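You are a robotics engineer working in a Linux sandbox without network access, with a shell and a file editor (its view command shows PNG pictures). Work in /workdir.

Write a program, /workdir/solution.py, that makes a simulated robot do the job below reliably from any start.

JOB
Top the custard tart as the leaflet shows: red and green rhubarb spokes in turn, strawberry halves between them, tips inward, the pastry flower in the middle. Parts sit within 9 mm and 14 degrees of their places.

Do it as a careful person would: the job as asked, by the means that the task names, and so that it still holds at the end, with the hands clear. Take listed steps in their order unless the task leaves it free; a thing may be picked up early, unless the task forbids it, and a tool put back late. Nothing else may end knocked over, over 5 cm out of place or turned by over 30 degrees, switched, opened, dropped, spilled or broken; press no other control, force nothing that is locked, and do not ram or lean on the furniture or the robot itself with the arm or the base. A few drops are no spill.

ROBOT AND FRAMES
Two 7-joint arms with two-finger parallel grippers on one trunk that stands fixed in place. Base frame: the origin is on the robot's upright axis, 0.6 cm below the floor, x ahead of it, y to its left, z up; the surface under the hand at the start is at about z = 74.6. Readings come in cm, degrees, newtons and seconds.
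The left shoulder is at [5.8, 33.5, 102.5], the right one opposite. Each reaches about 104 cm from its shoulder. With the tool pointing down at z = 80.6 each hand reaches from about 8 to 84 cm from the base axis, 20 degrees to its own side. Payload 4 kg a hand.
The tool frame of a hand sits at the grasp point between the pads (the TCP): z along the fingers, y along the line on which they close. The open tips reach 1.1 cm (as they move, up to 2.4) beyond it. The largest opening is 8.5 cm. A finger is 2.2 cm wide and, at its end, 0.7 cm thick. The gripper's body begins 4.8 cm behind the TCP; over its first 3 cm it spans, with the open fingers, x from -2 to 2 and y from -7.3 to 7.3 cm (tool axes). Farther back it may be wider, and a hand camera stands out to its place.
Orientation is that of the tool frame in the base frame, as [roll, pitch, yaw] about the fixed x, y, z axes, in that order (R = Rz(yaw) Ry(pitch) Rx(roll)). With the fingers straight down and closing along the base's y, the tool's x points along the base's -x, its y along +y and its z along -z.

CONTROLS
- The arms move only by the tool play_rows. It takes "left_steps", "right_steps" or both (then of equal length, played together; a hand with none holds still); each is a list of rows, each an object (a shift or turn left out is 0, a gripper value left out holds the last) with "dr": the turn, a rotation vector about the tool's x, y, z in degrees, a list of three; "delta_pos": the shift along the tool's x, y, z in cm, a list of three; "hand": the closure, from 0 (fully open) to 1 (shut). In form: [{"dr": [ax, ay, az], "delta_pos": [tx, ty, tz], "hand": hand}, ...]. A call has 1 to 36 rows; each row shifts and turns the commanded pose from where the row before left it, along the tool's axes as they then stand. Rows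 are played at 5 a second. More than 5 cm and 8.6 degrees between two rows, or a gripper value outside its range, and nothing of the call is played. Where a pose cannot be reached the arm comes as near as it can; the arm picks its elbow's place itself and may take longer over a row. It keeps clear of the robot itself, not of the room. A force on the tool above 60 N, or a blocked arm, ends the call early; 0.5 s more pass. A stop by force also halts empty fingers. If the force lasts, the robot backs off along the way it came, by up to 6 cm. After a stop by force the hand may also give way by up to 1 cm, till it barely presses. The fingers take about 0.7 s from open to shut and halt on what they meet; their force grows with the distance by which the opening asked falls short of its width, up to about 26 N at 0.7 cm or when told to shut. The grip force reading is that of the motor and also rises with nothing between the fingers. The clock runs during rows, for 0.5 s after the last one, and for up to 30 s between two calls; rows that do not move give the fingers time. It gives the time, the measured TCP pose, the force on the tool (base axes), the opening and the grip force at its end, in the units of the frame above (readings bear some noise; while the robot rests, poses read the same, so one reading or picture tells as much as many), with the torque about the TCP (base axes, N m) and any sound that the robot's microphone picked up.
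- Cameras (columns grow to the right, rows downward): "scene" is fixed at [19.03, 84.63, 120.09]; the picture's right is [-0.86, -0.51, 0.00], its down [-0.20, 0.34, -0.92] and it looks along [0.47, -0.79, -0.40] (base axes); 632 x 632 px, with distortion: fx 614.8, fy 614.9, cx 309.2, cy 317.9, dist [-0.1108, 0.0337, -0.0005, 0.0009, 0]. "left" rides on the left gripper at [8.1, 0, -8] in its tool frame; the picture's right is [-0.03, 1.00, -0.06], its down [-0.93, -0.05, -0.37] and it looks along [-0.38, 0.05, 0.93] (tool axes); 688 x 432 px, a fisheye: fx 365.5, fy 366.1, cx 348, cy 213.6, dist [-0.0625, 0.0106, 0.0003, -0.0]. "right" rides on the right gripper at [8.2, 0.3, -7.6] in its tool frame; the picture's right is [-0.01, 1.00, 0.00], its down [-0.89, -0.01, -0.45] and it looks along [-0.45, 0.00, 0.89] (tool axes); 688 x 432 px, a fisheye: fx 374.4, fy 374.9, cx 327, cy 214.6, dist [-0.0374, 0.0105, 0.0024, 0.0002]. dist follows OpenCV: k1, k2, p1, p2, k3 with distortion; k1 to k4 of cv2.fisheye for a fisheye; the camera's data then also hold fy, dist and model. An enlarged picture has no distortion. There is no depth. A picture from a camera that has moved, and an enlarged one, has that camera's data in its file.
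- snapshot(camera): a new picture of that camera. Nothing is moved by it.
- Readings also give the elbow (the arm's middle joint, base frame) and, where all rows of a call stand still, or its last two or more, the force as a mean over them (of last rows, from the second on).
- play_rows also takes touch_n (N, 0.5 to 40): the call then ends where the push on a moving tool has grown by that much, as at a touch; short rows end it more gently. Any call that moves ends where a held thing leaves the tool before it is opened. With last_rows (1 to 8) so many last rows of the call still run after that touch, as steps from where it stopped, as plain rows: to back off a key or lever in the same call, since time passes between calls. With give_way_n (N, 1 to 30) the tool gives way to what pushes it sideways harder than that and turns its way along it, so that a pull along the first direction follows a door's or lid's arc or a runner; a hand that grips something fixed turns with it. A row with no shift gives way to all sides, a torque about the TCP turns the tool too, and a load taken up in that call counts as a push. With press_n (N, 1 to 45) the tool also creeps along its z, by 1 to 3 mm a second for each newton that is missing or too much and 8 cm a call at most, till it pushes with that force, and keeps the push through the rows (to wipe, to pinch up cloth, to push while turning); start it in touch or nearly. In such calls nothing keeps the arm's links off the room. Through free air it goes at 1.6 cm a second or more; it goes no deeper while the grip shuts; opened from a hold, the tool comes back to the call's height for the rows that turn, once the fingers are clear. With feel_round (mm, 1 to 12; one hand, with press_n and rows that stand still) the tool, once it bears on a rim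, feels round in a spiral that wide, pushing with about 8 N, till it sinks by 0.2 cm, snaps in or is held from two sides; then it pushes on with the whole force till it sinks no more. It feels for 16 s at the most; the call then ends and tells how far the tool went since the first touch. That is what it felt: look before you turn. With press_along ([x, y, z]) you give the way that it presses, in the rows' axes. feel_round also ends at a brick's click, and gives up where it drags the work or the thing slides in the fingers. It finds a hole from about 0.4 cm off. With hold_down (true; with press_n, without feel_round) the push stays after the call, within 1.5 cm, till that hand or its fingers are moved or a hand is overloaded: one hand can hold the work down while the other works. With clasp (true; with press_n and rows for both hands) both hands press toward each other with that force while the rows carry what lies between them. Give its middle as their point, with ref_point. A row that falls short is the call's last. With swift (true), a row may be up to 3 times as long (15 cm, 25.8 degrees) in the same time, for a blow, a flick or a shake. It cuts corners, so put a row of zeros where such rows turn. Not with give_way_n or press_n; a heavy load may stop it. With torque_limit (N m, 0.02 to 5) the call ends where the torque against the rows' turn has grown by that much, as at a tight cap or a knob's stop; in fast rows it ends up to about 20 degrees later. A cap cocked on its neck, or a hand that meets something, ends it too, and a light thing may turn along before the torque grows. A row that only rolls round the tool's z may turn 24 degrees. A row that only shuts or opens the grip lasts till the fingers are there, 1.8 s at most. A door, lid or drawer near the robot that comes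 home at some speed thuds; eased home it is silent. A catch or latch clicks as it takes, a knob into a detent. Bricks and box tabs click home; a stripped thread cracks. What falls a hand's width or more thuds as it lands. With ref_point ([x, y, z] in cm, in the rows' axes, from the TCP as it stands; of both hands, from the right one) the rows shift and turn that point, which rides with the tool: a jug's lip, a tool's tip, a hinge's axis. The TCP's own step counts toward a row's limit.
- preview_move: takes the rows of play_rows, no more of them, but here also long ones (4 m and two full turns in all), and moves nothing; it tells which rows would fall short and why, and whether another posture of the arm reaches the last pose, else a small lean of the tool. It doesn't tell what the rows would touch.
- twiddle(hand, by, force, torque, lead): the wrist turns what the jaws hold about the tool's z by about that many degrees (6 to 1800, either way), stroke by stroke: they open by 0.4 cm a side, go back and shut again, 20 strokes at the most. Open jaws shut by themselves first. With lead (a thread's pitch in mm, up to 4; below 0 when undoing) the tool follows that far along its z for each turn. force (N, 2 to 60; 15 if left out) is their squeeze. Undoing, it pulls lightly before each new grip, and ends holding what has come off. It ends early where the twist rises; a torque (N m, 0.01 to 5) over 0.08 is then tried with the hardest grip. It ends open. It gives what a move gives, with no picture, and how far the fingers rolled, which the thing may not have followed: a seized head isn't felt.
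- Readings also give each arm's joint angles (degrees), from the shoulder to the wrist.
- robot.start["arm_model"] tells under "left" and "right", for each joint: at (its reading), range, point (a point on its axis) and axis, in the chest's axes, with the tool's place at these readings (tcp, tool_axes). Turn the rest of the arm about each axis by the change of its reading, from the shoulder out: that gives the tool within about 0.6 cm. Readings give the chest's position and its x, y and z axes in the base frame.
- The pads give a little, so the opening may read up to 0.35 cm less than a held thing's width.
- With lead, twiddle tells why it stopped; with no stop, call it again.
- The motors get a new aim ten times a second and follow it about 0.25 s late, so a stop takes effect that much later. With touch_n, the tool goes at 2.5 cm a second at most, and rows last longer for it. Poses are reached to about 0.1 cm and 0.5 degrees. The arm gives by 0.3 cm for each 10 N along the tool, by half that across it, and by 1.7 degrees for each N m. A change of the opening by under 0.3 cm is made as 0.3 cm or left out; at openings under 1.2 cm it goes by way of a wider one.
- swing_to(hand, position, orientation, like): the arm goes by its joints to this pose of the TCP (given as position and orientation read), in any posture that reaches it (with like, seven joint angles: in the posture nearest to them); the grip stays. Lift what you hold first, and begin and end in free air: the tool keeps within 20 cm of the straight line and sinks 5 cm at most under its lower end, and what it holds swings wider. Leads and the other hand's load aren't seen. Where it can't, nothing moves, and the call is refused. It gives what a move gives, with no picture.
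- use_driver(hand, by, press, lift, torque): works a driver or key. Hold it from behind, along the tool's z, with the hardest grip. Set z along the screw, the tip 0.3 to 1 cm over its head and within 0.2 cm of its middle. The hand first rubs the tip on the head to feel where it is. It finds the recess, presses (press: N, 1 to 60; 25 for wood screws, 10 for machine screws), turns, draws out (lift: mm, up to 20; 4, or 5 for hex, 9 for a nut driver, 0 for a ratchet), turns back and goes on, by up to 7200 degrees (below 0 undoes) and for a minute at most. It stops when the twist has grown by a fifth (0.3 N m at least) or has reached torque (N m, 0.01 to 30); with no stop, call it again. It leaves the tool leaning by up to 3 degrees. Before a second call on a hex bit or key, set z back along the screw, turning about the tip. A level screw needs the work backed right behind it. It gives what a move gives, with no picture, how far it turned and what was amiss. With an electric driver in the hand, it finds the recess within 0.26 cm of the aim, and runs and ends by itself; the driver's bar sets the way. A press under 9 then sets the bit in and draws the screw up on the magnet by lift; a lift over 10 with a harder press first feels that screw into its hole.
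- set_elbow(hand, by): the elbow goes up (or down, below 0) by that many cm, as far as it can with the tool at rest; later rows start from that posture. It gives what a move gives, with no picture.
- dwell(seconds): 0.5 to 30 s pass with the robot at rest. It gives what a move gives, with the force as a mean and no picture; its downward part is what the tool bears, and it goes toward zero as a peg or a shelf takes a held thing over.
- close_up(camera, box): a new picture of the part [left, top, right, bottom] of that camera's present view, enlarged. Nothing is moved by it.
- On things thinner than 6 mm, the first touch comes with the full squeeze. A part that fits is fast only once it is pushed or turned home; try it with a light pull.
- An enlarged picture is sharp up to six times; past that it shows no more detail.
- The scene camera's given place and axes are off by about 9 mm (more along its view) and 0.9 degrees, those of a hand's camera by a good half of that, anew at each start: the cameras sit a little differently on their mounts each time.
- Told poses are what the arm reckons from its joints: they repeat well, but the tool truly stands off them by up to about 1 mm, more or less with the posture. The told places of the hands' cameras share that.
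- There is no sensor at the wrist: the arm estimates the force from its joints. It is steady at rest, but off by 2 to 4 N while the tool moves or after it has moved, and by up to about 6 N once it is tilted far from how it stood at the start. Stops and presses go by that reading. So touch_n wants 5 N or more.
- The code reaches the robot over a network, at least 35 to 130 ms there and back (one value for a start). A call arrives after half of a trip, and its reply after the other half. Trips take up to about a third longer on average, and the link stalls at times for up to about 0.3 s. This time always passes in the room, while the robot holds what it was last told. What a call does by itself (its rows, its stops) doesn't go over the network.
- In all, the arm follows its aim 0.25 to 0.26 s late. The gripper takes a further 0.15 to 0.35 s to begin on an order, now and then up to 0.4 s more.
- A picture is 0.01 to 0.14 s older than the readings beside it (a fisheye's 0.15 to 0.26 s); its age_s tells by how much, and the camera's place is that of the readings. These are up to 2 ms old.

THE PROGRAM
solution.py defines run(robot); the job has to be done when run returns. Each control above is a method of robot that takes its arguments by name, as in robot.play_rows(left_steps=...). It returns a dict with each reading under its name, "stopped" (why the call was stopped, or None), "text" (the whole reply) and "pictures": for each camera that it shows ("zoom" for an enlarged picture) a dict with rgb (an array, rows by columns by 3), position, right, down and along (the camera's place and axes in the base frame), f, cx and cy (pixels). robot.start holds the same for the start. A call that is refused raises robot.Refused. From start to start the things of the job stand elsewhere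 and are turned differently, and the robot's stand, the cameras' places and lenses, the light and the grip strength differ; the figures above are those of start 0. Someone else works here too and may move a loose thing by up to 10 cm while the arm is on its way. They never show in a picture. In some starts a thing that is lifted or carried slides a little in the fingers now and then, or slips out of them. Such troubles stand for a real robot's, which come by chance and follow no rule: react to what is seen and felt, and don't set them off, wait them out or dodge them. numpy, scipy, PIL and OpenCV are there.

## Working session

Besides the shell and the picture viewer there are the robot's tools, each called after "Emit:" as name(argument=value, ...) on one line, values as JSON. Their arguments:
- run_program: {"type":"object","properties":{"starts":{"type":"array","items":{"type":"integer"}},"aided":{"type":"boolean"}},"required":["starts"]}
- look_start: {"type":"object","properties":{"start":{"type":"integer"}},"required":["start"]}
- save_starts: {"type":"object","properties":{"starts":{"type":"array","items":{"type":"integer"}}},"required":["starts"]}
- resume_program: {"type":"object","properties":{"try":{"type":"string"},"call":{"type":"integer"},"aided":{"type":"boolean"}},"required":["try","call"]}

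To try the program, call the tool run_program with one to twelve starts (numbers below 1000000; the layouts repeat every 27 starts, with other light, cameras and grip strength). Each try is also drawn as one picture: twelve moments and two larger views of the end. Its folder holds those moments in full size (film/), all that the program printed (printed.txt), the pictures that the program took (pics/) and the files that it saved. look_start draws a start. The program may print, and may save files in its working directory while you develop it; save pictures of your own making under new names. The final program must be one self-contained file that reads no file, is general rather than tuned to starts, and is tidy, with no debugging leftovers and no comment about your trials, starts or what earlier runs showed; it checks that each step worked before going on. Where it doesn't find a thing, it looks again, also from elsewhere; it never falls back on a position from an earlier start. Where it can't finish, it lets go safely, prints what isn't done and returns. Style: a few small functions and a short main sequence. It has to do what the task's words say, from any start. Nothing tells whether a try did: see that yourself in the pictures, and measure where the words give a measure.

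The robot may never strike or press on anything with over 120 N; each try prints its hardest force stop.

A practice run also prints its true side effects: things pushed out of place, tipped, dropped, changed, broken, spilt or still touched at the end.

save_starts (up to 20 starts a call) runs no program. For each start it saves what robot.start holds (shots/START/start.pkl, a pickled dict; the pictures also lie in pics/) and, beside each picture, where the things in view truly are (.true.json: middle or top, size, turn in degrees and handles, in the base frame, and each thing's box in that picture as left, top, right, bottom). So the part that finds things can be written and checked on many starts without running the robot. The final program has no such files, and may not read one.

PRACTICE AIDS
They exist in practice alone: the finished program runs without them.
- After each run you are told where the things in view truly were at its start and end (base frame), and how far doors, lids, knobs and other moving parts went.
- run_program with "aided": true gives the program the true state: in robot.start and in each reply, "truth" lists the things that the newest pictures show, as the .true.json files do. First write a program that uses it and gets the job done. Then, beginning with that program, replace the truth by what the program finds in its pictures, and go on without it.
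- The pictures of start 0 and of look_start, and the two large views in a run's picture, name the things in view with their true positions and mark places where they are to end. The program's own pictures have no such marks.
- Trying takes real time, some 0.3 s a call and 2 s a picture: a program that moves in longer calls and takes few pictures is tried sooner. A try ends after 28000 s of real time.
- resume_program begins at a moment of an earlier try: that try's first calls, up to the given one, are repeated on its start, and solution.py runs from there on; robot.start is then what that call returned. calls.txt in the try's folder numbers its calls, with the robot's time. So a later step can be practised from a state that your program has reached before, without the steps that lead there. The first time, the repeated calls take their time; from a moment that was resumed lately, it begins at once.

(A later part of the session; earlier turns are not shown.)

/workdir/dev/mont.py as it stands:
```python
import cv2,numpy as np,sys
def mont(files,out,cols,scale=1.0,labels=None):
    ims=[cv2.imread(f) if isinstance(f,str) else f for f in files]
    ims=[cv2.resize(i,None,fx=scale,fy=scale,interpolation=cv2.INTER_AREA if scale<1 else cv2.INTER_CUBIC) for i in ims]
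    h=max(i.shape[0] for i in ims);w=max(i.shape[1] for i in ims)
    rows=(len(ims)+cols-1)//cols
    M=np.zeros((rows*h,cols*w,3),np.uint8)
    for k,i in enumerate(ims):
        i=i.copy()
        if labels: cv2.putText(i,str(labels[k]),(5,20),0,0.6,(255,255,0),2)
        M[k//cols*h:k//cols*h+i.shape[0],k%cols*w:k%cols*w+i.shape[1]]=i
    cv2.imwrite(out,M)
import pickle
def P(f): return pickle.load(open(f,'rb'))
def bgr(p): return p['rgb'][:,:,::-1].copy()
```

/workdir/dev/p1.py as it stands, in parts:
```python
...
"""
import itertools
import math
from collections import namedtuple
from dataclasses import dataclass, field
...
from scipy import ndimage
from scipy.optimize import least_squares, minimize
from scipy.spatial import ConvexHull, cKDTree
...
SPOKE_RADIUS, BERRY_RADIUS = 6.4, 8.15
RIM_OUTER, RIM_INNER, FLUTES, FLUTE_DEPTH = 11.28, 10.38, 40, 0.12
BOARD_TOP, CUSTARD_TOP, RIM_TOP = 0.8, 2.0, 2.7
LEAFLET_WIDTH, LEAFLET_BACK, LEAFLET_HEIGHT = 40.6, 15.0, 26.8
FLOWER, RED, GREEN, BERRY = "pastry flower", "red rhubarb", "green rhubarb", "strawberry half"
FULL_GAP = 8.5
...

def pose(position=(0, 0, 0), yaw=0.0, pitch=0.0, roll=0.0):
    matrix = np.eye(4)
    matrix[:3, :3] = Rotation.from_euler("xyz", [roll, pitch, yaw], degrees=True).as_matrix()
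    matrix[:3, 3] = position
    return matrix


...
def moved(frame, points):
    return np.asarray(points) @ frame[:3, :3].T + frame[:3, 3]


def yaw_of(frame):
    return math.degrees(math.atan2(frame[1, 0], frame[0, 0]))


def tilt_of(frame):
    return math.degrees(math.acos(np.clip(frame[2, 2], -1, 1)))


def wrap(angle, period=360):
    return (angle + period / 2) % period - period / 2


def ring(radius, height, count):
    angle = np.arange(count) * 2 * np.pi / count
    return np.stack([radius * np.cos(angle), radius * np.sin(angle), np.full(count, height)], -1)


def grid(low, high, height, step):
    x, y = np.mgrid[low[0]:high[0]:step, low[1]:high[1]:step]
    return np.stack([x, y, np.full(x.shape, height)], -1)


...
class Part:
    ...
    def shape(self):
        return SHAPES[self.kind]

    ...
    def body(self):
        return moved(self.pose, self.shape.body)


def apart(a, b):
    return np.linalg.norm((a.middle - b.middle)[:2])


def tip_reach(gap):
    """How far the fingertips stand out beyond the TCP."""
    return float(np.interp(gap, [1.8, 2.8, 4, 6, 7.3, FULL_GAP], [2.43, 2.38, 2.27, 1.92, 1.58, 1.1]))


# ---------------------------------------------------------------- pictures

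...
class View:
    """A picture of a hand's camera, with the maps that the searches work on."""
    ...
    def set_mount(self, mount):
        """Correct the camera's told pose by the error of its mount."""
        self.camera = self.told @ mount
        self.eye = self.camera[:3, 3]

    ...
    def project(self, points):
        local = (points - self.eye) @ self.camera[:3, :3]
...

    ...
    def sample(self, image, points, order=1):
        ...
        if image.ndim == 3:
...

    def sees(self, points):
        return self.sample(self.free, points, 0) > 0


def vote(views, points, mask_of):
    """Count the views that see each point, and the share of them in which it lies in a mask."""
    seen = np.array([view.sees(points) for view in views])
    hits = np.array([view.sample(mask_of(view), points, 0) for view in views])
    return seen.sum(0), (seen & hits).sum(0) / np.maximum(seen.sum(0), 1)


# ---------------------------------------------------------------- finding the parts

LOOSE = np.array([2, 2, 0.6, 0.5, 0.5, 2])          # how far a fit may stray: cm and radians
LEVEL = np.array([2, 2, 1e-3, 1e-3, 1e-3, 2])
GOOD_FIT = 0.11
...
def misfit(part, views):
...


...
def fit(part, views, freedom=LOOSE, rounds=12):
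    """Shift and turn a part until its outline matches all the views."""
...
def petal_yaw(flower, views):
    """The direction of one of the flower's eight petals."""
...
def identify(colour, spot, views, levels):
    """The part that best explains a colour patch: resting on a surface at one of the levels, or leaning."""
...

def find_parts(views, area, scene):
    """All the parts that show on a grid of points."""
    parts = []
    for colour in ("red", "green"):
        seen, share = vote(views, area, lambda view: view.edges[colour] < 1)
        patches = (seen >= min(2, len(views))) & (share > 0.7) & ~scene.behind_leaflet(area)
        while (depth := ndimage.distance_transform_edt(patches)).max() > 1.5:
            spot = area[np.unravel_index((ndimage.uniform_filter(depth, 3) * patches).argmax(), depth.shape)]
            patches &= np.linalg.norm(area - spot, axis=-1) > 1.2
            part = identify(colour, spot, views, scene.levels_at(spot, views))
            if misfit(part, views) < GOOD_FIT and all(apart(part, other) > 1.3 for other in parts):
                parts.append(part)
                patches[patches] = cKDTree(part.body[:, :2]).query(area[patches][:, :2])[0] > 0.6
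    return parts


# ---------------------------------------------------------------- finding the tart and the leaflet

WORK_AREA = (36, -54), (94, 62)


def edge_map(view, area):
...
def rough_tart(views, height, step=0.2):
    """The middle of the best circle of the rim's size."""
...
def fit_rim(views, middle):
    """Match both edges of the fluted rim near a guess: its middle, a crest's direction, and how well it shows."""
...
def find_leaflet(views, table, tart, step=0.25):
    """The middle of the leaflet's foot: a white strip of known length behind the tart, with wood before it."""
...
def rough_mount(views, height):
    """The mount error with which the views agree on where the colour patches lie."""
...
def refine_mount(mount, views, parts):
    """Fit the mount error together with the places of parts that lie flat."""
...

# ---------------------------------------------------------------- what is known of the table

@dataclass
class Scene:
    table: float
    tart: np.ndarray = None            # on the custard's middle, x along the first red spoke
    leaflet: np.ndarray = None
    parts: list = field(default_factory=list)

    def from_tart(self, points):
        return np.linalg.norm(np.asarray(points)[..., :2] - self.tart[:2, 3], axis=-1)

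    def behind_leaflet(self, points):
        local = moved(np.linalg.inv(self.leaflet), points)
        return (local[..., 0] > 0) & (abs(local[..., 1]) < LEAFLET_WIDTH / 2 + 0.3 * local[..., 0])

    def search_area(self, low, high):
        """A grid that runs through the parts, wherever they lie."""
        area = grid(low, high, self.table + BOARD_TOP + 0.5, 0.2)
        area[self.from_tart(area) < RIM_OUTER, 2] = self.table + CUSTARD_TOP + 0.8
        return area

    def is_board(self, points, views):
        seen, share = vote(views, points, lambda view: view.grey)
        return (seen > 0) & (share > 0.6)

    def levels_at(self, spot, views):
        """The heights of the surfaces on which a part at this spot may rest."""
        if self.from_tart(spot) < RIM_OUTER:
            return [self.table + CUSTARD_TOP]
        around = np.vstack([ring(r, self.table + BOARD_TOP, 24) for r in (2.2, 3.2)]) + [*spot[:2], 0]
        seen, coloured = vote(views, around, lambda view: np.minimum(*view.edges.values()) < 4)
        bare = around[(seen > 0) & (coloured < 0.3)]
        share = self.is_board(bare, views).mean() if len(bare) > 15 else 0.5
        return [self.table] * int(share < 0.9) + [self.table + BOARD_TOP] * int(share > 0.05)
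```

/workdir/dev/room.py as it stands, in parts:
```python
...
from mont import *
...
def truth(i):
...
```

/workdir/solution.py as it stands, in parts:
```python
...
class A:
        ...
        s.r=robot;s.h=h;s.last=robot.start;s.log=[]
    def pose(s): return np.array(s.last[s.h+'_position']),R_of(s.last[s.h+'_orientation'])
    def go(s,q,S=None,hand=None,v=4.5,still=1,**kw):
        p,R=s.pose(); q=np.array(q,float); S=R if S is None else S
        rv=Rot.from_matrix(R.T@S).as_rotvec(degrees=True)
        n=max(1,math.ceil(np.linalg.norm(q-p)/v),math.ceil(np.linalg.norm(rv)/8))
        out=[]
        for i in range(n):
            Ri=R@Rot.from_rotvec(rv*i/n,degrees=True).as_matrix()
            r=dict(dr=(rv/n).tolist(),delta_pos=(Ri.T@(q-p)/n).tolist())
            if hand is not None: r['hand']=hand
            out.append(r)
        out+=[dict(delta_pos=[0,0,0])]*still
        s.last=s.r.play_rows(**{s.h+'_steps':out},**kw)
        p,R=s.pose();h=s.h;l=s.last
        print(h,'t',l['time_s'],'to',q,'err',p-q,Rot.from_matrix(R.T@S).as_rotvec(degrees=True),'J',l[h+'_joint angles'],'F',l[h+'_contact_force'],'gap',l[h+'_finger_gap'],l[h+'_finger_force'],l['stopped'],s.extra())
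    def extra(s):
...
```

View /workdir/dev/m1.png

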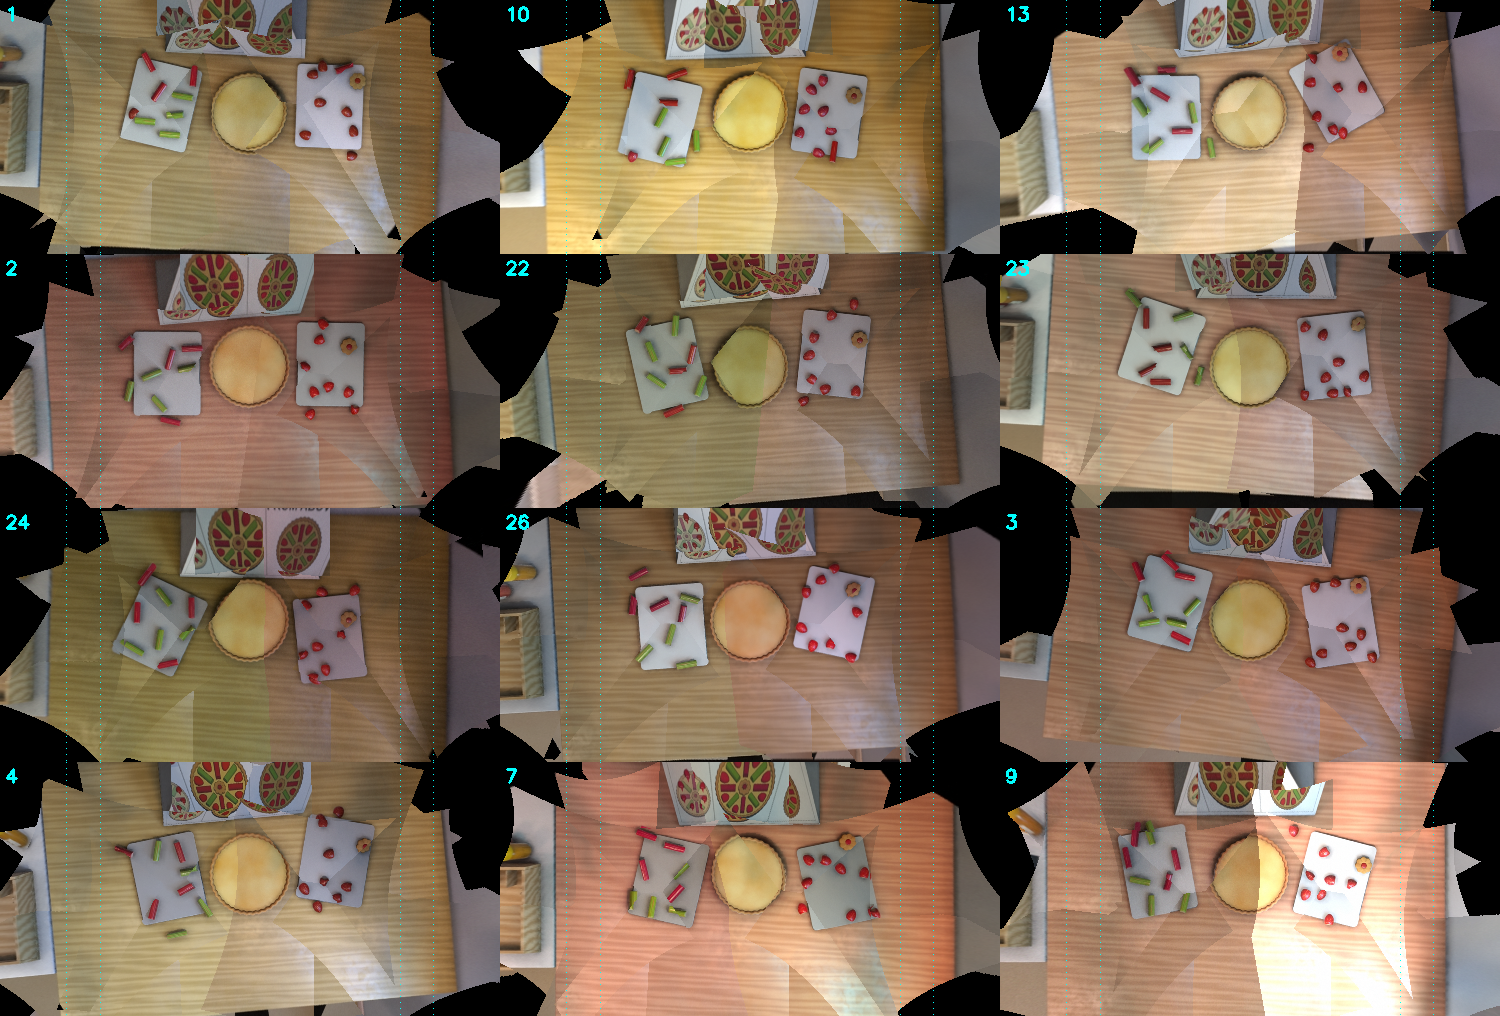

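```bash
cd /workdir && export OMP_NUM_THREADS=1 && cp dev/p1.py dev/p1_old.py && python - <<'EOF'
s=open('dev/p1.py').read()
def rep(a,b):
    global s
    assert s.count(a)==1,a
    s=s.replace(a,b)
rep('import itertools\n','import copy\nimport itertools\n')
rep('import least_squares, minimize','import least_squares, linear_sum_assignment, minimize')
rep('''    matrix = np.eye(4)
    matrix[:3, :3] = Rotation.from_euler("xyz", [roll, pitch, yaw], degrees=True).as_matrix()
    matrix[:3, 3] = position
    return matrix
''','''    """A pose, or a stack of poses where the angles are arrays."""
    angles = np.stack(np.broadcast_arrays(roll, pitch, yaw), -1)
    matrix = np.tile(np.eye(4), (*angles.shape[:-1], 1, 1))
    matrix[..., :3, :3] = Rotation.from_euler("xyz", angles, degrees=True).as_matrix()
    matrix[..., :3, 3] = position
    return matrix
''')
rep('''    return np.asarray(points) @ frame[:3, :3].T + frame[:3, 3]
''','''    """Points given in a frame, or in each frame of a stack, as they lie in the base frame."""
    points = np.asarray(points)
    origin = frame[..., None, :3, 3] if frame.ndim == 3 and points.ndim == 2 else frame[..., :3, 3]
    return (frame[..., :3, :3] @ points if points.ndim == 1 else points @ frame[..., :3, :3].swapaxes(-1, -2)) + origin
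''')
rep('''def apart(a, b):
    return np.linalg.norm((a.middle - b.middle)[:2])


''','')
rep('''def ring(radius''','''def apart(a, b):
    """The distance as seen from above."""
    return np.linalg.norm(np.asarray(a)[..., :2] - np.asarray(b)[..., :2], axis=-1)


def ring(radius''')
rep('''    def sees(self, points):
        return self.sample(self.free, points, 0) > 0
''','''    def sees(self, points):
        return self.sample(self.free, points, 0) > 0

    def without(self, parts):
        """This view, blind where the given parts show."""
        view = copy.copy(self)
        view.free = self.free.copy()
        for part in parts:
            outline = cv2.convexHull(self.project(part.body).round().astype(np.int32))
            cv2.fillConvexPoly(view.free, outline, 0)
            cv2.polylines(view.free, [outline], True, 0, 5)
        return view
''')
a=s.index('def find_parts(');b=s.index('# ---------------------------------------------------------------- finding the tart')
s=s[:a]+s[b:]
a=s.index('# ---------------------------------------------------------------- what is known')
s=s[:a]+'''# ---------------------------------------------------------------- what is known of the table

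def places(tart):
    """The parts as they are to lie, in the order of the leaflet's steps."""
    def spread(kind, radius, angles):
        return [Part(kind, tart @ pose(yaw=angle) @ pose([radius, 0, 0], 180)) for angle in angles]

    return ([Part(FLOWER, tart)] + spread(RED, SPOKE_RADIUS, range(0, 360, 90))
            + spread(GREEN, SPOKE_RADIUS, range(45, 360, 90)) + spread(BERRY, BERRY_RADIUS, np.arange(22.5, 360, 45)))


def fills(part, place, shift=0.5, turn=9):
    return (part.kind == place.kind and apart(part.middle, place.middle) < shift and tilt_of(part.pose) < 12
            and abs(wrap(yaw_of(part.pose) - yaw_of(place.pose), part.shape.symmetry)) < turn)


@dataclass
class Scene:
    table: float
    tart: np.ndarray = None                             # on the custard's middle, x along a red spoke
    leaflet: np.ndarray = None
    boards: np.ndarray = None                           # points on their tops
    parts: list = field(default_factory=list)
    failures: list = field(default_factory=list)        # tool poses at which a step went wrong

    def on_tart(self, points):
        return apart(points, self.tart[:3, 3]) < RIM_OUTER

    def open_places(self, *tolerance):
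        return [place for place in places(self.tart) if not any(fills(p, place, *tolerance) for p in self.parts)]

    def loose_parts(self):
        plan = places(self.tart)
        return [part for part in self.parts if not any(fills(part, place) for place in plan)]

    def lacks_parts(self):
        return bool(Counter(place.kind for place in places(self.tart)) - Counter(part.kind for part in self.parts))

    def behind_leaflet(self, points):
        local = moved(np.linalg.inv(self.leaflet), points)
        return (local[..., 0] > 0) & (abs(local[..., 1]) < LEAFLET_WIDTH / 2 + 0.3 * local[..., 0])

    def locate_tart(self, views):
        """Find the tart. The pattern follows the parts on it, or else faces the leaflet."""
        middle, crest, clarity = fit_rim(views, rough_tart(views, self.table + CUSTARD_TOP))
        if clarity > CLEAR_RIM:
            facing = 0 if self.leaflet is None else yaw_of(self.leaflet)
            turns = sorted(wrap(crest - facing + np.arange(0, 90, 360 / FLUTES), 90), key=abs)
            self.tart = max((pose(middle, facing + turn) for turn in turns), key=lambda tart: sum(
                fills(part, place) for place in places(tart) for part in self.parts))
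        return clarity > CLEAR_RIM

    def locate_boards(self, views):
        area = grid(*WORK_AREA, self.table + BOARD_TOP, 0.3)
        seen, share = vote(views, area, lambda view: view.grey)
        grey = (seen > 1) & (share > 0.5) & ~self.on_tart(area) & ~self.behind_leaflet(area + [1, 0, 0])
        labels, count = ndimage.label(ndimage.binary_opening(grey, iterations=4))
        tops = np.zeros(grey.shape, np.uint8)
        for cells in (np.argwhere(labels == label + 1)[:, ::-1] for label in range(count)):
            if len(cells) > 2000:
                cv2.fillConvexPoly(tops, cv2.convexHull(cells.astype(np.int32)), 1)
        self.boards = area[tops > 0]

    def levels_at(self, spot):
        """The heights of the surfaces on which a part at this spot may rest."""
        if self.on_tart(spot):
            return [self.table + CUSTARD_TOP]
        share = (apart(self.boards, spot) < 3).sum() * 0.3 ** 2 / (np.pi * 3 ** 2)
        return [self.table] * int(share < 0.7) + [self.table + BOARD_TOP] * int(share > 0.02)

    def confirm(self, part, views):
        """Correct a part's pose by new views, or forget the part if they do not show it there."""
        self.parts.remove(part)
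        views = [view.without(self.parts) for view in views]
        found = fit(part, views, LEVEL)
        if part.kind == FLOWER:
            found.pose = found.pose @ pose(yaw=wrap(petal_yaw(found, views) - yaw_of(found.pose), 45))
        if misfit(found, views) < GOOD_FIT and apart(found.middle, part.middle) < 1:
            part.pose = found.pose
            self.parts.append(part)
        return part in self.parts

    def locate_parts(self, views, spot, reach=22):
        """Check the known parts around a spot, and add those that are new."""
        for part in [part for part in self.parts if apart(part.middle, spot) < reach]:
            self.confirm(part, views)
        area = grid(spot - reach, spot + reach, self.table + BOARD_TOP + 0.5, 0.2)
        area[self.on_tart(area), 2] = self.table + CUSTARD_TOP + 0.8
        for colour in ("red", "green"):
            seen, share = vote([view.without(self.parts) for view in views], area, lambda view: view.edges[colour] < 1)
            patches = (seen > 1) & (share > 0.7) & ~self.behind_leaflet(area) & (apart(area, spot) < reach)
            while (depth := ndimage.distance_transform_edt(patches)).max() > 1.5:
                peak = area[np.unravel_index((ndimage.uniform_filter(depth, 3) * patches).argmax(), depth.shape)]
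                patches &= apart(area, peak) > 1.2
                unexplained = [view.without(self.parts) for view in views]
                part = identify(colour, peak, unexplained, self.levels_at(peak))
                if misfit(part, unexplained) < GOOD_FIT and all(apart(part.middle, p.middle) > 1.3 for p in self.parts):
                    self.parts.append(part)
                    patches[patches] = cKDTree(part.body[:, :2]).query(area[patches][:, :2])[0] > 0.6
'''
rep('from collections import namedtuple','from collections import Counter, namedtuple')
rep('WORK_AREA = (36, -54), (94, 62)\n','WORK_AREA = (36, -54), (94, 62)\nCLEAR_RIM = 0.28\n')
open('dev/p1.py','w').write(s)
EOF
cat > dev/p2.py <<'EOF'


# ---------------------------------------------------------------- the arms

UPPER_ARM, FOREARM, HAND_LENGTH = 42.08, 31.44, 30.95
JOINT_LOW, JOINT_HIGH = np.array([[-90, -30, -1, 18, -75, 15, -168], [90, 120, 1, 140, 75, 112, 168]])
TOUCH_FORCE, HOLD_FORCE = 6, 1.8


class Trouble(Exception):
    """The job cannot go on."""


def tool_pose(position, yaw, lean=0, roll=0):
    """Fingers down, the camera looking toward yaw; a lean points the fingers that way too."""
    return pose(position, yaw, -lean, roll) @ pose(pitch=180)


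def shifted(tool, shift):
    return pose(shift) @ tool


class Arm:
    def __init__(self, robot, name):
        self.robot, self.name, self.side = robot, name, 1 if name == "left" else -1
        self.shoulder = np.add(robot.start["chest position"], [6, 33 * self.side, 0])
        self.mount, self.partner, self.parked = np.eye(4), None, False
        self.note(robot.start)

    def note(self, reply):
        """Keep the readings of a reply; true if its call ran to the end."""
        position, angles, self.joints, self.gap, self.grip_force = (
            reply[f"{self.name}_{key}"] for key in ("position", "orientation", "joint angles", "finger_gap", "finger_force"))
        self.tool = pose(position, *angles[::-1])
        return reply.get("stopped") is None

    def heading(self, points):
        return np.degrees(np.arctan2(points[..., 1] - self.shoulder[1], points[..., 0] - self.shoulder[0]))

    def joints_for(self, tool):
        """The joint angles for a tool pose, with the elbow up."""
        wrist = moved(tool, [0, 0, -HAND_LENGTH])
        stretch, heading = np.linalg.norm(wrist - self.shoulder, axis=-1), self.heading(wrist)
        elbow = np.arccos(np.clip((stretch ** 2 - UPPER_ARM ** 2 - FOREARM ** 2) / (2 * UPPER_ARM * FOREARM), -1, 1))
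        slope = (np.arccos((wrist[..., 2] - self.shoulder[2]) / stretch)
                 - np.arctan2(FOREARM * np.sin(elbow), UPPER_ARM + FOREARM * np.cos(elbow)))
        hand = np.linalg.inv(pose(yaw=heading, pitch=np.degrees(slope + elbow))) @ tool @ pose(yaw=180)
        twist, bend, spin = Rotation.from_matrix(hand[..., :3, :3]).as_euler("ZYZ", degrees=True).T
        return np.stack([-self.side * heading, np.degrees(slope), 0 * slope, np.degrees(elbow),
                         self.side * twist, bend, self.side * spin], -1)

    def tool_at(self, joints):
        heading, slope, _, elbow, twist, bend, spin = joints.T
        return (pose(self.shoulder, -self.side * heading, slope) @ pose([0, 0, UPPER_ARM], 0, elbow)
                @ pose([0, 0, FOREARM], self.side * twist, bend) @ pose([0, 0, HAND_LENGTH], self.side * spin + 180))

    def reaches(self, tool):
        joints = self.joints_for(tool)
        return ((joints > JOINT_LOW) & (joints < JOINT_HIGH)).all(-1)

    def drawn_in(self, tool, distance):
        return shifted(tool, moved(pose(yaw=self.heading(tool[:3, 3])), [-distance, 0, 0]))

    def swing(self, tool):
        angles = Rotation.from_matrix(tool[:3, :3]).as_euler("xyz", degrees=True)
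        return self.note(self.robot.swing_to(hand=self.name, position=tool[:3, 3].tolist(),
                                             orientation=angles.tolist(), like=self.joints_for(tool).tolist()))

    def play(self, rows, **options):
        return self.note(self.robot.play_rows(**{f"{self.name}_steps": rows}, **options))

    def glide(self, tool, step=1.0, **options):
        """Move straight to a pose nearby, by at most step cm a row."""
        way = np.linalg.inv(self.tool) @ tool
        turn = Rotation.from_matrix(way[:3, :3]).as_rotvec(degrees=True)
        count = int(np.clip(math.ceil(max(np.linalg.norm(way[:3, 3]) / step, np.linalg.norm(turn) / 6)), 1, 35))
        rows = [{"dr": (turn / count).tolist(),
                 "delta_pos": Rotation.from_rotvec(-turn * i / count, degrees=True).apply(way[:3, 3] / count).tolist()}
                for i in range(count)]
        return self.play(rows + [{"delta_pos": [0, 0, 0]}], **options)

    def lower(self, tool, step=0.15):
        """Go down gently. Give None on arrival, or the height at which the hand twice met something."""
        touches = []
        while len(touches) < 4:
            if self.glide(tool, step, touch_n=TOUCH_FORCE):
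                return None
            touches.append(self.tool[2, 3])
            if any(abs(touches[-1] - earlier) < 0.2 for earlier in touches[:-1]):
                break
            self.glide(shifted(self.tool, [0, 0, 0.6]))
        self.glide(shifted(self.tool, [0, 0, 0.1]))
        return touches[-1]

    def open_to(self, gap):
        self.play([{"hand": float(np.clip(1 - gap / FULL_GAP, 0, 1))}])

    def squeeze(self, width):
        """Close step by step until the fingers hold a part lightly; false if they meet nothing."""
        for gap in width + 0.4 - 0.32 * np.arange(5):
            self.open_to(gap)
            if self.grip_force > HOLD_FORCE:
                return True
        return False

    def holds(self):
        return self.grip_force > 0.4

    def look(self):
        self.note(self.robot.dwell(seconds=0.5))
        return View(self.robot.snapshot(camera=self.name)["pictures"][self.name], self.tool, self.gap, self.mount)

    def park(self):
        """Go out of the other arm's way, without spinning the hand."""
        if not self.parked:
            spot = np.array([40, 3 + 30 * self.side, 98])
            self.parked = self.swing(tool_pose(spot, self.heading(spot) + 180 - self.side * np.clip(self.joints[6], -150, 150)))

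    def take_turn(self):
        self.partner.park()
        self.parked = False


# ---------------------------------------------------------------- room for the hand

CARRY_HEIGHT, VIEW_HEIGHT, SIDE_LIMIT = 8.3, 21, 56          # of the TCP over the table; of the hand beside the tart
HAND_BALLS = np.array([(8.5, 0, -9, 3), (5, 0, -12, 3), (7, 0, -19, 3.5), (-5, 0, -11.5, 2.2), (0, 4.8, -5.2, 2.6),
                       (0, -4.8, -5.2, 2.6), (0, 0, -5, 2.6), (0, 0, -11, 4.5), (0, 0, -19, 5.5), (0, 0, -29, 6)])


def hover(scene, tool):
    """The pose at carrying height above a tool pose."""
    raised = tool.copy()
    raised[..., 2, 3] = scene.table + CARRY_HEIGHT
    return raised


def obstacles(scene, except_for=()):
    """Points on the boards, the rim, the leaflet and the parts."""
    rim = np.vstack([ring(radius, RIM_TOP - CUSTARD_TOP, 240) for radius in (RIM_INNER - 0.05, 10.85, RIM_OUTER + 0.1)])
    sheet = grid((0, -LEAFLET_WIDTH / 2 - 1), (LEAFLET_HEIGHT + 1, LEAFLET_WIDTH / 2 + 1.5), 0, 0.7).reshape(-1, 3)
    sheet = sheet[:, [0, 1, 0]] * [LEAFLET_BACK / LEAFLET_HEIGHT, 1, 1]
    return np.vstack([scene.boards, moved(scene.tart, rim), moved(scene.leaflet, sheet),
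                      *(part.body[::2] for part in scene.parts if part not in except_for)])


def hand_room(scene, tools, points):
    """For each tool pose, how far the gripper's body, camera and wrist stay from everything."""
    middles = moved(tools, HAND_BALLS[:, :3])
    room = np.min([cKDTree(points).query(middles, distance_upper_bound=9)[0], middles[..., 2] - scene.table,
                   SIDE_LIMIT - abs(middles[..., 1] - scene.tart[1, 3])], 0)
    return (room - HAND_BALLS[:, 3]).min(-1)


def finger_room(tools, points, width, opening):
    """For each tool pose, how far the fingers stay from the points while they open beyond a width."""
    points = points[apart(points, tools[:, :3, 3].mean(0)) < width / 2 + 4]
    local = moved(np.linalg.inv(tools), points)
    x, y, z = abs(local[..., 0]), abs(local[..., 1]) - width / 2, local[..., 2] - tip_reach(width)
    room = np.full(len(tools), 1.0)
    for half, thickness, back in ((1.1, 0.7, 0), (1.4, 1.9, 1.8)):
        beyond = np.stack([x - half, np.maximum(y - opening / 2 - thickness, -y), z + back])
        distance = np.linalg.norm(np.maximum(beyond, 0), axis=0) + np.minimum(beyond.max(0), 0)
        room = np.minimum(room, distance.min(-1, initial=1))
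    return room


def travel(arm, scene, goal):
    """Swing to a pose, drawing the hand in and up on the way as far as it takes to clear everything."""
    arm.take_turn()
    points, routes = obstacles(scene), []
    for distance, rise in ((0, 0), (0, 2.5), (6, 2.5), (12, 5), (12, 12)):
        ends = [shifted(arm.drawn_in(tool, distance), [0, 0, np.clip(scene.table + CARRY_HEIGHT + rise - tool[2, 3], 0, rise)])
                for tool in (arm.tool, goal)]
        path = arm.tool_at(np.linspace(*map(arm.joints_for, ends), 20)[1:-1])
        room = min(hand_room(scene, path, points).min(), path[:, 2, 3].min() - scene.table - CARRY_HEIGHT + 2.5, 1.5)
        routes.append((room, ends + [goal] if rise else [goal]))
    return all(arm.swing(tool) for tool in max(routes, key=lambda route: route[0])[1])


# ---------------------------------------------------------------- choosing the next move

Grip = namedtuple("Grip", "axis along width cost")      # the closing direction and the pads' place in a part's frame
Move = namedtuple("Move", "cost arm part width pick drop result")


def make_grips(turns, alongs, width, cost):
    return [Grip(pose(yaw=turn)[:3, 0], along, width, cost + abs(along - alongs[0])) for turn in turns for along in alongs]


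STICK_GRIPS = make_grips((90, 270), (0, 1.2, -1.2), 1.8, 0) + make_grips((0, 180), (0,), 5.8, 1.5)
GRIPS = {FLOWER: make_grips(np.arange(22.5, 360, 45), (0,), 4.7, 0), RED: STICK_GRIPS, GREEN: STICK_GRIPS,
         BERRY: make_grips((90, 270), (-0.5, -0.8, -1.1), 2.8, 0) + make_grips((0, 180), (0,), 3.2, 2)
         + make_grips((45, 135, 225, 315), (-0.2,), 3.2, 4)}
LEAN, ROLL, RISE = np.array(list(itertools.product(range(-56, 36, 7), (0, -6, 6), (0, 0.35, 0.85)))).T
STANCE_COST = (LEAN / 20) ** 2 + abs(ROLL) / 4 + 6 * RISE
PICK_OPENING, DROP_OPENING, REGRIP_COST, IMPOSSIBLE = 0.8, 0.3, 4, 1000.0


def fingertip_depth(tools, width):
    """The height of the lowest corner of the fingertips."""
    corners = [(x, y * (width / 2 + 0.9), tip_reach(width)) for x in (-1.1, 1.1) for y in (-1, 1)]
    return moved(tools, corners)[..., 2].min(-1)


def grasps(part, grip):
    """The tool poses, one for each stance, that take a part by a grip."""
    axis, point = part.pose[:3, :3] @ grip.axis, moved(part.pose, [grip.along, 0, 0.5])
    tools = tool_pose((0, 0, 0), math.degrees(math.atan2(axis[1], axis[0])) - 90, LEAN, ROLL)
    pads = moved(tools, [0, 0, tip_reach(grip.width)]) + tools[:, :3, 0] * np.clip(LEAN / 40, -1.1, 1.1)[:, None]
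    floor = part.body[abs((part.body - point) @ np.cross(axis, [0, 0, 1])) < 1.1, 2].min()
    tools[:, 2, 3] = floor + 0.15 + RISE - fingertip_depth(tools, grip.width)
    tools[:, :2, 3] = (point - pads)[:, :2]
    return tools


def pose_costs(scene, arms, tools, points, width, opening):
    """For each arm and tool pose, how awkward it is to go down there."""
    tight = 0.5 - finger_room(tools, points[points[:, 2] > fingertip_depth(tools, width).min() + 0.1], width, opening)
    near = 2 - hand_room(scene, tools, points)
    cost = 20 * np.maximum(tight, 0) ** 2 + np.maximum(near, 0) ** 2 + IMPOSSIBLE * ((tight > 0.65) | (near > 1.8))
    for failed in scene.failures:
        cost += 2.5 * (apart(tools[:, :3, 3], failed[:3, 3]) < 2) * (abs(tools[:, :3, 1] @ failed[:3, 1]) > 0.9)
    return np.array([cost + IMPOSSIBLE * ~(arm.reaches(tools) & arm.reaches(hover(scene, tools))) for arm in arms])


def options(scene, arms, part, points, opening):
    """The tool poses for a part, by grip and stance, and their costs by grip, arm and stance."""
    tools = [grasps(part, grip) for grip in GRIPS[part.kind]]
    return np.array(tools), np.array([pose_costs(scene, arms, poses, points, grip.width, opening)
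                                      for poses, grip in zip(tools, GRIPS[part.kind])])


def pick_options(scene, arms, part):
    tools, costs = options(scene, arms, part, obstacles(scene, [part]), PICK_OPENING)
    for cost, grip in zip(costs, GRIPS[part.kind]):
        slope = abs(part.pose[2, :3] @ grip.axis)
        cost += grip.cost + STANCE_COST + (8 * slope ** 2 if slope < 0.7 else IMPOSSIBLE)
    return tools, costs


def drop_options(scene, arms, place, points):
    """As options, for each of the ways round in which a part fills the place."""
    turned = [Part(place.kind, place.pose @ pose(yaw=turn)) for turn in range(0, 360, place.shape.symmetry)]
    return [(result, *options(scene, arms, result, points, 0)) for result in turned]


def direct_move(arms, part, picks, drops):
    """The best way from where a part lies straight to a place."""
    costs = np.array([picks[1] + costs for _, _, costs in drops]) + IMPOSSIBLE * (abs(LEAN) > 30)
    way, grip, arm, stance = np.unravel_index(costs.argmin(), costs.shape)
    result, tools, _ = drops[way]
    return Move(costs.min() + IMPOSSIBLE * (tilt_of(part.pose) > 5), arms[arm], part, GRIPS[part.kind][grip].width,
                picks[0][grip, stance], tools[grip, stance], result)


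def free_spot(scene):
    """A bare spot on the table in front of the tart, which both arms reach."""
    spots = np.array([scene.tart[:3, 3] + [x, y, -CUSTARD_TOP] for x in (-20, -26) for y in (0, 8, -8)])
    return spots[np.minimum(cKDTree(obstacles(scene)).query(spots)[0], 7).argmax()]


def regrip_move(scene, arms, part, picks):
    """The best way to lay a part on a free spot, as nearly upright as the wrist can turn it."""
    up = part.pose[:3, :3] @ ([0.17, 0, 0.98] if tilt_of(part.pose) > 140 else [0, 0, 1])      # over the blunt end
    upright = up @ picks[0][..., :3, :3] @ tool_pose((0, 0, 0), 0, LEAN, ROLL)[:, 2, :3].T
    tilts = np.degrees(np.arccos(np.clip(upright, -1, 1)))
    costs = picks[1] + 0.4 * np.maximum(tilts.min(-1) - max(20, tilt_of(part.pose) - 90), 0)[:, None]
    grip, arm, stance = np.unravel_index(costs.argmin(), costs.shape)
    width, pick = GRIPS[part.kind][grip].width, picks[0][grip, stance]
    held = np.linalg.inv(pick) @ part.pose
    tools = np.vstack([tool_pose((0, 0, 0), yaw, LEAN, ROLL) for yaw in range(0, 360, 30)])
    lowest = np.minimum(moved(tools @ held, part.shape.body)[..., 2].min(-1), fingertip_depth(tools, width) - 0.15)
    tools[:, :3, 3] = free_spot(scene) - np.column_stack([(tools @ held)[:, :2, 3], lowest])
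    drop_costs = (pose_costs(scene, [arms[arm]], tools, obstacles(scene, [part]), width, PICK_OPENING)[0]
                  + np.tile(tilts[grip, stance], 12) + abs((tools @ held)[:, 0, 0]))
    drop = tools[drop_costs.argmin()]
    result = Part(part.kind, pose([*(drop @ held)[:2, 3], scene.table], yaw_of(drop @ held)))
    return Move(costs.min() + REGRIP_COST + IMPOSSIBLE * (drop_costs.min() > IMPOSSIBLE), arms[arm], part, width,
                pick, drop, result)


def best_move(scene, arms, parts, goals):
    """Share the parts out among the places, and give the easiest of those moves."""
    points = obstacles(scene, parts)
    all_drops = [drop_options(scene, arms, place, points) for place in goals]
    moves = []
    for part in parts:
        picks = pick_options(scene, arms, part)
        regrip = regrip_move(scene, arms, part, picks)
        moves.append([min(direct_move(arms, part, picks, drops),
                          regrip._replace(cost=regrip.cost + min((costs + STANCE_COST).min() for _, _, costs in drops)),
                          key=lambda move: move.cost) for drops in all_drops] or [regrip])
    pairs = linear_sum_assignment([[min(move.cost, IMPOSSIBLE) for move in row] for row in moves])
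    return min((moves[i][j] for i, j in zip(*pairs)), key=lambda move: move.cost)


def next_move(scene, arms):
    """First clear what lies amiss on the tart, then follow the leaflet; failing that, move what is in the way."""
    kind = scene.open_places()[0].kind
    goals = [place for place in scene.open_places() if place.kind == kind]
    loose = scene.loose_parts()
    wanted = [part for part in loose if part.kind == kind]
    choices = [([part], goals if part in wanted else []) for part in loose if scene.on_tart(part.middle)]
    choices += [(wanted, goals)] if wanted else []
    choices += [([part], []) for part in loose if any(0 < apart(part.middle, other.middle) < 6 for other in wanted)]
    moves = (best_move(scene, arms, *choice) for choice in choices)
    return next((move for move in moves if move.cost < 40), None)


# ---------------------------------------------------------------- looking round

NOMINAL_TABLE, STRAIGHT_AHEAD = 74.6, (64, 3)
SEARCH_SPOTS = [(0, 0), (0, 26), (0, -26), (-20, 0), (-16, 32), (-16, -32), (14, 34), (14, -34)]     # from the tart


def look_round(arm, spot, table, twist=0):
    """Pictures of a spot from four sides."""
    arm.take_turn()
    if arm.tool[2, 3] < table + VIEW_HEIGHT - 5:
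        arm.swing(shifted(arm.drawn_in(arm.tool, 5), [0, 0, table + VIEW_HEIGHT - 3 - arm.tool[2, 3]]))
    views = []
    for spin in sorted(np.array([-135, -45, 45, 135]) + twist, reverse=arm.joints[6] > 0):
        yaw = arm.heading(spot) + 180 - arm.side * spin
        tool = tool_pose(moved(pose([*spot[:2], table], yaw), [-4, 0, VIEW_HEIGHT]), yaw)
        if not arm.swing(arm.drawn_in(tool, max(apart(tool[:3, 3], arm.shoulder) - 67, 0))):
            raise Trouble(f"the {arm.name} arm met something on its way")
        views.append(arm.look())
    return views


def inspect(scene, arms, spot, twist=0):
    """Bring what is known around a spot up to date."""
    arm = min(arms, key=lambda arm: apart(spot, arm.shoulder) + 5 * arm.parked)
    arm.open_to(FULL_GAP)
    views = look_round(arm, spot, scene.table, twist)
    if apart(spot, scene.tart[:3, 3]) < 8:
        scene.locate_tart(views)
    scene.locate_parts(views, spot[:2])


def search(scene, arms, near):
    """Look near a spot, and then farther and farther off until no part is missing."""
    middle = scene.tart[:2, 3]
    spots = [middle + np.clip(near[:2] - middle, (-22, -34), (14, 34))]
    for spot in spots + sorted(middle + SEARCH_SPOTS, key=lambda spot: apart(spot, near)):
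        inspect(scene, arms, spot, twist=wrap(17 * len(scene.failures), 44))
        if not scene.lacks_parts():
            break


def feel_table(arm, spot):
    """The table's height, by touch."""
    arm.open_to(2.8)
    tool = tool_pose([*spot, NOMINAL_TABLE + tip_reach(2.8)], arm.heading(spot) + 180)
    arm.swing(shifted(tool, [0, 0, 7]))
    arm.glide(shifted(tool, [0, 0, 2.5]))
    for depth in (0.5, 3.5):
        if (touch := arm.lower(shifted(tool, [0, 0, -depth]), step=0.1)) is not None:
            arm.glide(shifted(arm.tool, [0, 0, 6]), 2)
            return touch - tip_reach(2.8)
    raise Trouble("the table top was not felt")


def survey(arms):
    """Feel the table, calibrate the hand cameras, and find the tart, the leaflet, the boards and the parts."""
    for arm in arms:
        arm.park()
    first = look_round(arms[0], np.array(STRAIGHT_AHEAD), NOMINAL_TABLE)
    middle = rough_tart(first, NOMINAL_TABLE + CUSTARD_TOP)[:2]
    scene = Scene(feel_table(arms[0], middle - [24, 0]))
    tart_views, side_views, sides = {}, {}, {arm: middle + [0, 26 * arm.side] for arm in arms}
    for arm in arms:
        arm.open_to(FULL_GAP)
        tart_views[arm] = first if arm is arms[0] else look_round(arm, middle, scene.table)
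        side_views[arm] = look_round(arm, sides[arm], scene.table)
        arm.mount = rough_mount(tart_views[arm] + side_views[arm], scene.table + 1.15)
        for view in tart_views[arm] + side_views[arm]:
            view.set_mount(arm.mount)
    over_tart, beside = sum(tart_views.values(), []), sum(side_views.values(), [])
    for final in (False, True):
        if not scene.locate_tart(over_tart):
            raise Trouble("the tart was not found")
        scene.leaflet, scene.parts = find_leaflet(over_tart + beside, scene.table, scene.tart[:2, 3]), []
        scene.locate_boards(over_tart + beside)
        for arm in arms:
            scene.locate_parts(side_views[arm], sides[arm], 26)
            if not final:
                own = [part for part in scene.parts if apart(part.middle, sides[arm]) < 26]
                arm.mount = refine_mount(arm.mount, tart_views[arm] + side_views[arm], own)
    return scene


# ---------------------------------------------------------------- moving a part

def let_go(arm, scene):
    """Open just enough to free what is held, and rise clear of it."""
    arm.open_to(arm.gap + 0.55)
    arm.glide(shifted(arm.tool, [0, 0, 1.5]), 0.4)
    arm.glide(hover(scene, arm.tool), 1.5)


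def pick_up(scene, move):
    """Look at the part once more, then grip it lightly and lift it."""
    arm, part, expected = move.arm, move.part, move.part.pose
    if not travel(arm, scene, hover(scene, move.pick)):
        return False
    arm.open_to(move.width + PICK_OPENING)
    if not scene.confirm(part, [arm.look()]):
        return False
    tool = part.pose @ np.linalg.inv(expected) @ move.pick
    arm.glide(shifted(tool, [0, 0, 2]))
    touch = arm.lower(tool)
    if touch is not None and touch > tool[2, 3] + 0.5 or not arm.squeeze(move.width):
        let_go(arm, scene)
        return False
    scene.parts.remove(part)
    arm.glide(hover(scene, arm.tool))
    return True


def put_down(scene, move):
    """Carry the part to its place, set it down gently and look how it lies."""
    arm = move.arm
    if not (arm.holds() and travel(arm, scene, hover(scene, move.drop)) and arm.holds()):
        let_go(arm, scene)
        return False
    view = arm.look()
    arm.glide(shifted(move.drop, [0, 0, 1.8]))
    arm.lower(shifted(move.drop, [0, 0, 0.1]))
    let_go(arm, scene)
    scene.parts.append(move.result)
    return scene.confirm(move.result, [arm.look()])


def top_tart(scene, arms):
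    for _ in range(70):
        if not scene.open_places():
            inspect(scene, arms, scene.tart[:3, 3])
            if not scene.open_places():
                return
        move = next_move(scene, arms)
        if move is None:
            scene.failures.append(np.eye(4))
            search(scene, arms, scene.tart[:3, 3])
            if next_move(scene, arms) is None:
                raise Trouble("no way")
        elif not (pick_up(scene, move) and put_down(scene, move)):
            scene.failures.append(move.pick)
            search(scene, arms, move.arm.tool[:3, 3])


def run(robot):
    arms = left, right = Arm(robot, "left"), Arm(robot, "right")
    left.partner, right.partner = right, left
    try:
        scene = survey(arms)
        top_tart(scene, arms)
    except (Trouble, robot.Refused) as trouble:
        print("Not done:", trouble)
    for arm in arms:
        arm.park()
EOF
cat > dev/p3.py <<'EOF'


# ---- development logging only
import pickle, time, contextlib, traceback, json
np.set_printoptions(precision=2, suppress=True, linewidth=200)
_S = dict(n=0, t=0, truth=None, views=[])
def _log(*a): print(f"[{_S['t']:.0f}s #{_S['n']}]", *a, file=_S['f'], flush=True)
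def _d(T): return f"{T[:3,3]} y{yaw_of(T):.0f} t{min(tilt_of(T),180-tilt_of(T)) if T[2,2]<-.3 else tilt_of(T):.0f}"
class _Robot:
    def __init__(s, r): s._r = r; s.start = r.start; s.Refused = r.Refused
    def __getattr__(s, k):
        def call(**kw):
            _S['n'] += 1
            try: r = getattr(s._r, k)(**kw)
            except s.Refused as e: _log('REFUSED', k, str(kw)[:300], e); raise
            _S['t'] = r.get('time_s', _S['t'])
            if k == 'snapshot': _S['truth'] = r.get('truth')
            else:
                x = [l for l in r['text'].split('\n') if l and not l.startswith(('time_s', 'left_', 'right_', 'chest')) and 'joints allow' not in l]
                if r.get('stopped') or x: _log('NOTE', k, r.get('stopped'), x)
            return r
        return call
def _true(p):
    T = _S['truth']
    if isinstance(T, dict): T = T.get('things') or sum((v if isinstance(v, list) else v.get('things', []) for v in T.values()), [])
    if not T: return ''
    t = min(T, key=lambda t: np.linalg.norm(p.middle - t['centre']) + 9 * (t['name'][:3] != p.kind[:3]))
    return f"vs-true {p.middle - t['centre']} y{wrap(yaw_of(p.pose) - t['yaw'], p.shape.symmetry):.0f} T{t['tilt']}" if t['name'][:3] == p.kind[:3] else ''
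def _wrap(owner, name, after):
    f = owner[name] if isinstance(owner, dict) else getattr(owner, name)
    def g(*a, **k):
        t = time.process_time(); r = f(*a, **k); after(r, time.process_time() - t, *a, **k); return r
    owner.__setitem__(name, g) if isinstance(owner, dict) else setattr(owner, name, g)
def _look(v, dt, arm):
    v.n = _S['n']
    pickle.dump(dict(pic={k: x for k, x in v.picture.items() if k != 'rgb'}, tool=v.tool, gap=arm.gap, mount=arm.mount, hand=arm.name, truth=_S['truth'],
                     scene=_S.get('scene') and dict(table=_S['scene'].table, tart=_S['scene'].tart, leaflet=_S['scene'].leaflet, parts=[(p.kind, p.pose) for p in _S['scene'].parts]),
                     move=_S.get('move')), open(f"v{_S['n']:04d}.pkl", 'wb'))
_wrap(Arm, 'look', _look)
_wrap(Arm, 'squeeze', lambda r, dt, a, w: _log(' squeeze', r, w, 'gap', a.gap, 'F', a.grip_force))
_wrap(Arm, 'lower', lambda r, dt, a, tool, **k: _log(' lower', r, 'err', a.tool[:3, 3] - tool[:3, 3], 'gap', a.gap, 'F', a.grip_force))
_confirm = Scene.confirm
def _c(s, p, V):
    m, y = p.middle, yaw_of(p.pose); r = _confirm(s, p, V)
    W = [v.without([q for q in s.parts if q is not p]) for v in V]; q = p if r else fit(p, W, LEVEL)
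    if len(V) == 1 or not r or apart(m, q.middle) > .25:
        _log(' confirm' if r else ' LOST', len(V), p.kind[:3], 'shift', (q.middle - m)[:2], f"y{wrap(yaw_of(q.pose) - y):.0f} mis {misfit(q, W):.3f}", _true(q))
    return r
Scene.confirm = _c
_lp = Scene.locate_parts
def _l(s, V, *a):
    old = list(s.parts); t = time.process_time(); _lp(s, V, *a)
    _log('locate', a, len(s.parts), '%.1fs' % (time.process_time() - t))
    if _S.get('scene'):
        for p in s.parts:
            if p not in old: _log('  NEW', p.kind[:3], _d(p.pose), '%.0f %.3f' % (tilt_of(p.pose), misfit(p, V)), _true(p))
Scene.locate_parts = _l
_G = globals()
def _sv(s, dt, arms):
    _S['scene'] = s; _log('table', s.table, 'tart', _d(s.tart), 'leaflet', _d(s.leaflet), 'boards', len(s.boards), [a.mount[:3, 3] for a in arms], '%.0fs' % dt)
    for p in s.parts: _log('  part', p.kind[:3], _d(p.pose))
    pickle.dump(dict(boards=s.boards, mounts={a.name: a.mount for a in arms}, table=s.table), open('survey.pkl', 'wb'))
_wrap(_G, 'survey', _sv)
def _nm(m, dt, s, arms):
    if m is None: return _log('NO MOVE')
    _S['move'] = dict(kind=m.part.kind, part=m.part.pose, pick=m.pick, drop=m.drop, result=m.result.pose.copy(), width=m.width)
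    _log('MOVE' if s.on_tart(m.result.middle) else 'RELAY', m.arm.name, m.part.kind[:3], f'c{m.cost:.1f} w{m.width}', 'part', _d(m.part.pose), 'pick', _d(m.pick), 'drop', _d(m.drop), '%.1fs' % dt)
_wrap(_G, 'next_move', _nm)
_wrap(_G, 'fit_rim', lambda r, dt, V, m: _log(' rim', len(V), r[0][:2], (r[0] - m)[:2], 'q%.2f' % r[2]))
_wrap(_G, 'pick_up', lambda r, dt, *a: r or _log('PICK FAILED'))
_wrap(_G, 'put_down', lambda r, dt, *a: r or _log('PUT FAILED'))
_run = run
def run(robot):
    _S['f'] = open('log.txt', 'w'); t = time.time()
    try: _run(_Robot(robot))
    except Exception: _log(traceback.format_exc())
    s = _S.get('scene')
    if s:
        E = [min((apart(p.middle, q.middle), abs(wrap(yaw_of(p.pose) - yaw_of(q.pose), p.shape.symmetry))) for p in s.parts) for q in places(s.tart)]
        _log('END open', len(s.open_places()), 'max', np.max(E, 0), 'fail', len(s.failures), 'real %.0f' % (time.time() - t))
    r = robot.snapshot(camera='scene')
    if r.get('truth'): json.dump(r['truth'], open('end.json', 'w'))
EOF
cat dev/p1.py dev/p2.py dev/p3.py > solution.py; cat dev/p1.py dev/p2.py > dev/sol.py
cat > dev/t4.py <<'EOF'
import sys;sys.path.insert(0,'dev')
import glob,time
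from mont import mont,P,bgr
from room import truth
from sol import *
np.set_printoptions(precision=2,suppress=True,linewidth=200)
M=P('dev/mounts.pkl')
def load(f,mount=np.eye(4)):
    p=P(f);T=np.eye(4);T[:3,3],T[:3,:3]=p['tool'];return View(p,T,p['gap'],mount)
class R: pass
out=[];SC={}
for d in sorted(glob.glob('runs/006*')):
    i=int(d.split('start')[1]);T=truth(i);z=T[0]['foot_top_z'][0]
    if len(sys.argv)>1 and str(i) not in sys.argv[1:]: continue
    V={h:[load(f'{d}/{h}{k}.pkl',M[i,h]) for k in range(5)] for h in('left','right')};A=V['left']+V['right']
    S=Scene(z);S.locate_tart(A);S.leaflet=find_leaflet(A,z,S.tart[:2,3]);S.locate_boards(A)
    t=time.time()
    S.locate_parts(V['left'][:4],S.tart[:2,3]+[0,26],26);S.locate_parts(V['right'][:4],S.tart[:2,3]-[0,26],26)
    print(i,len(S.parts),S.lacks_parts(),len(S.boards)*.09,S.leaflet[:2,3]-S.tart[:2,3],[(round(tilt_of(p.pose)),min(T,key=lambda t:apart(p.middle,t['centre']))['tilt']) for p in S.parts if tilt_of(p.pose)>1],[t['tilt'] for t in T if t['tilt']],'%.0fs'%(time.time()-t))
    SC[i]=S
import pickle;pickle.dump(SC,open('dev/scenes.pkl','wb'))
EOF
python dev/t4.py
```

```text
1 17 False 954.36 [17.72  3.83] [(9, 0)] [] 2s
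10 17 False 995.5799999999999 [16.66  5.04] [(10, 0), (9, 12)] [12] 2s
13 17 False 966.9599999999999 [19.03  0.74] [(8, 0)] [] 2s
2 17 False 998.73 [14.58  6.53] [(8, 10), (23, 28), (19, 0), (9, 0)] [28, 10] 2s
22 17 False 974.52 [20.08 -0.  ] [(11, 14), (180, 35)] [35, 14] 2s
23 17 False 963.4499999999999 [20.75 -5.5 ] [(9, 9), (30, 34)] [9, 34] 2s
24 17 False 935.01 [13.24 -0.48] [(6, 0), (8, 0)] [] 2s
26 17 False 1009.17 [18.72  0.98] [(9, 35), (6, 0), (19, 24)] [35, 24] 2s
3 17 False 961.56 [18.44 -3.95] [(11, 13), (16, 20)] [13, 20] 2s
4 17 False 978.66 [16.7   4.22] [(11, 12), (97, 97)] [97, 12] 2s
7 17 False 919.8 [15.52 -0.73] [(8, 0), (8, 0)] [] 2s
9 17 False 990.81 [18.25  2.25] [] [] 2s
```

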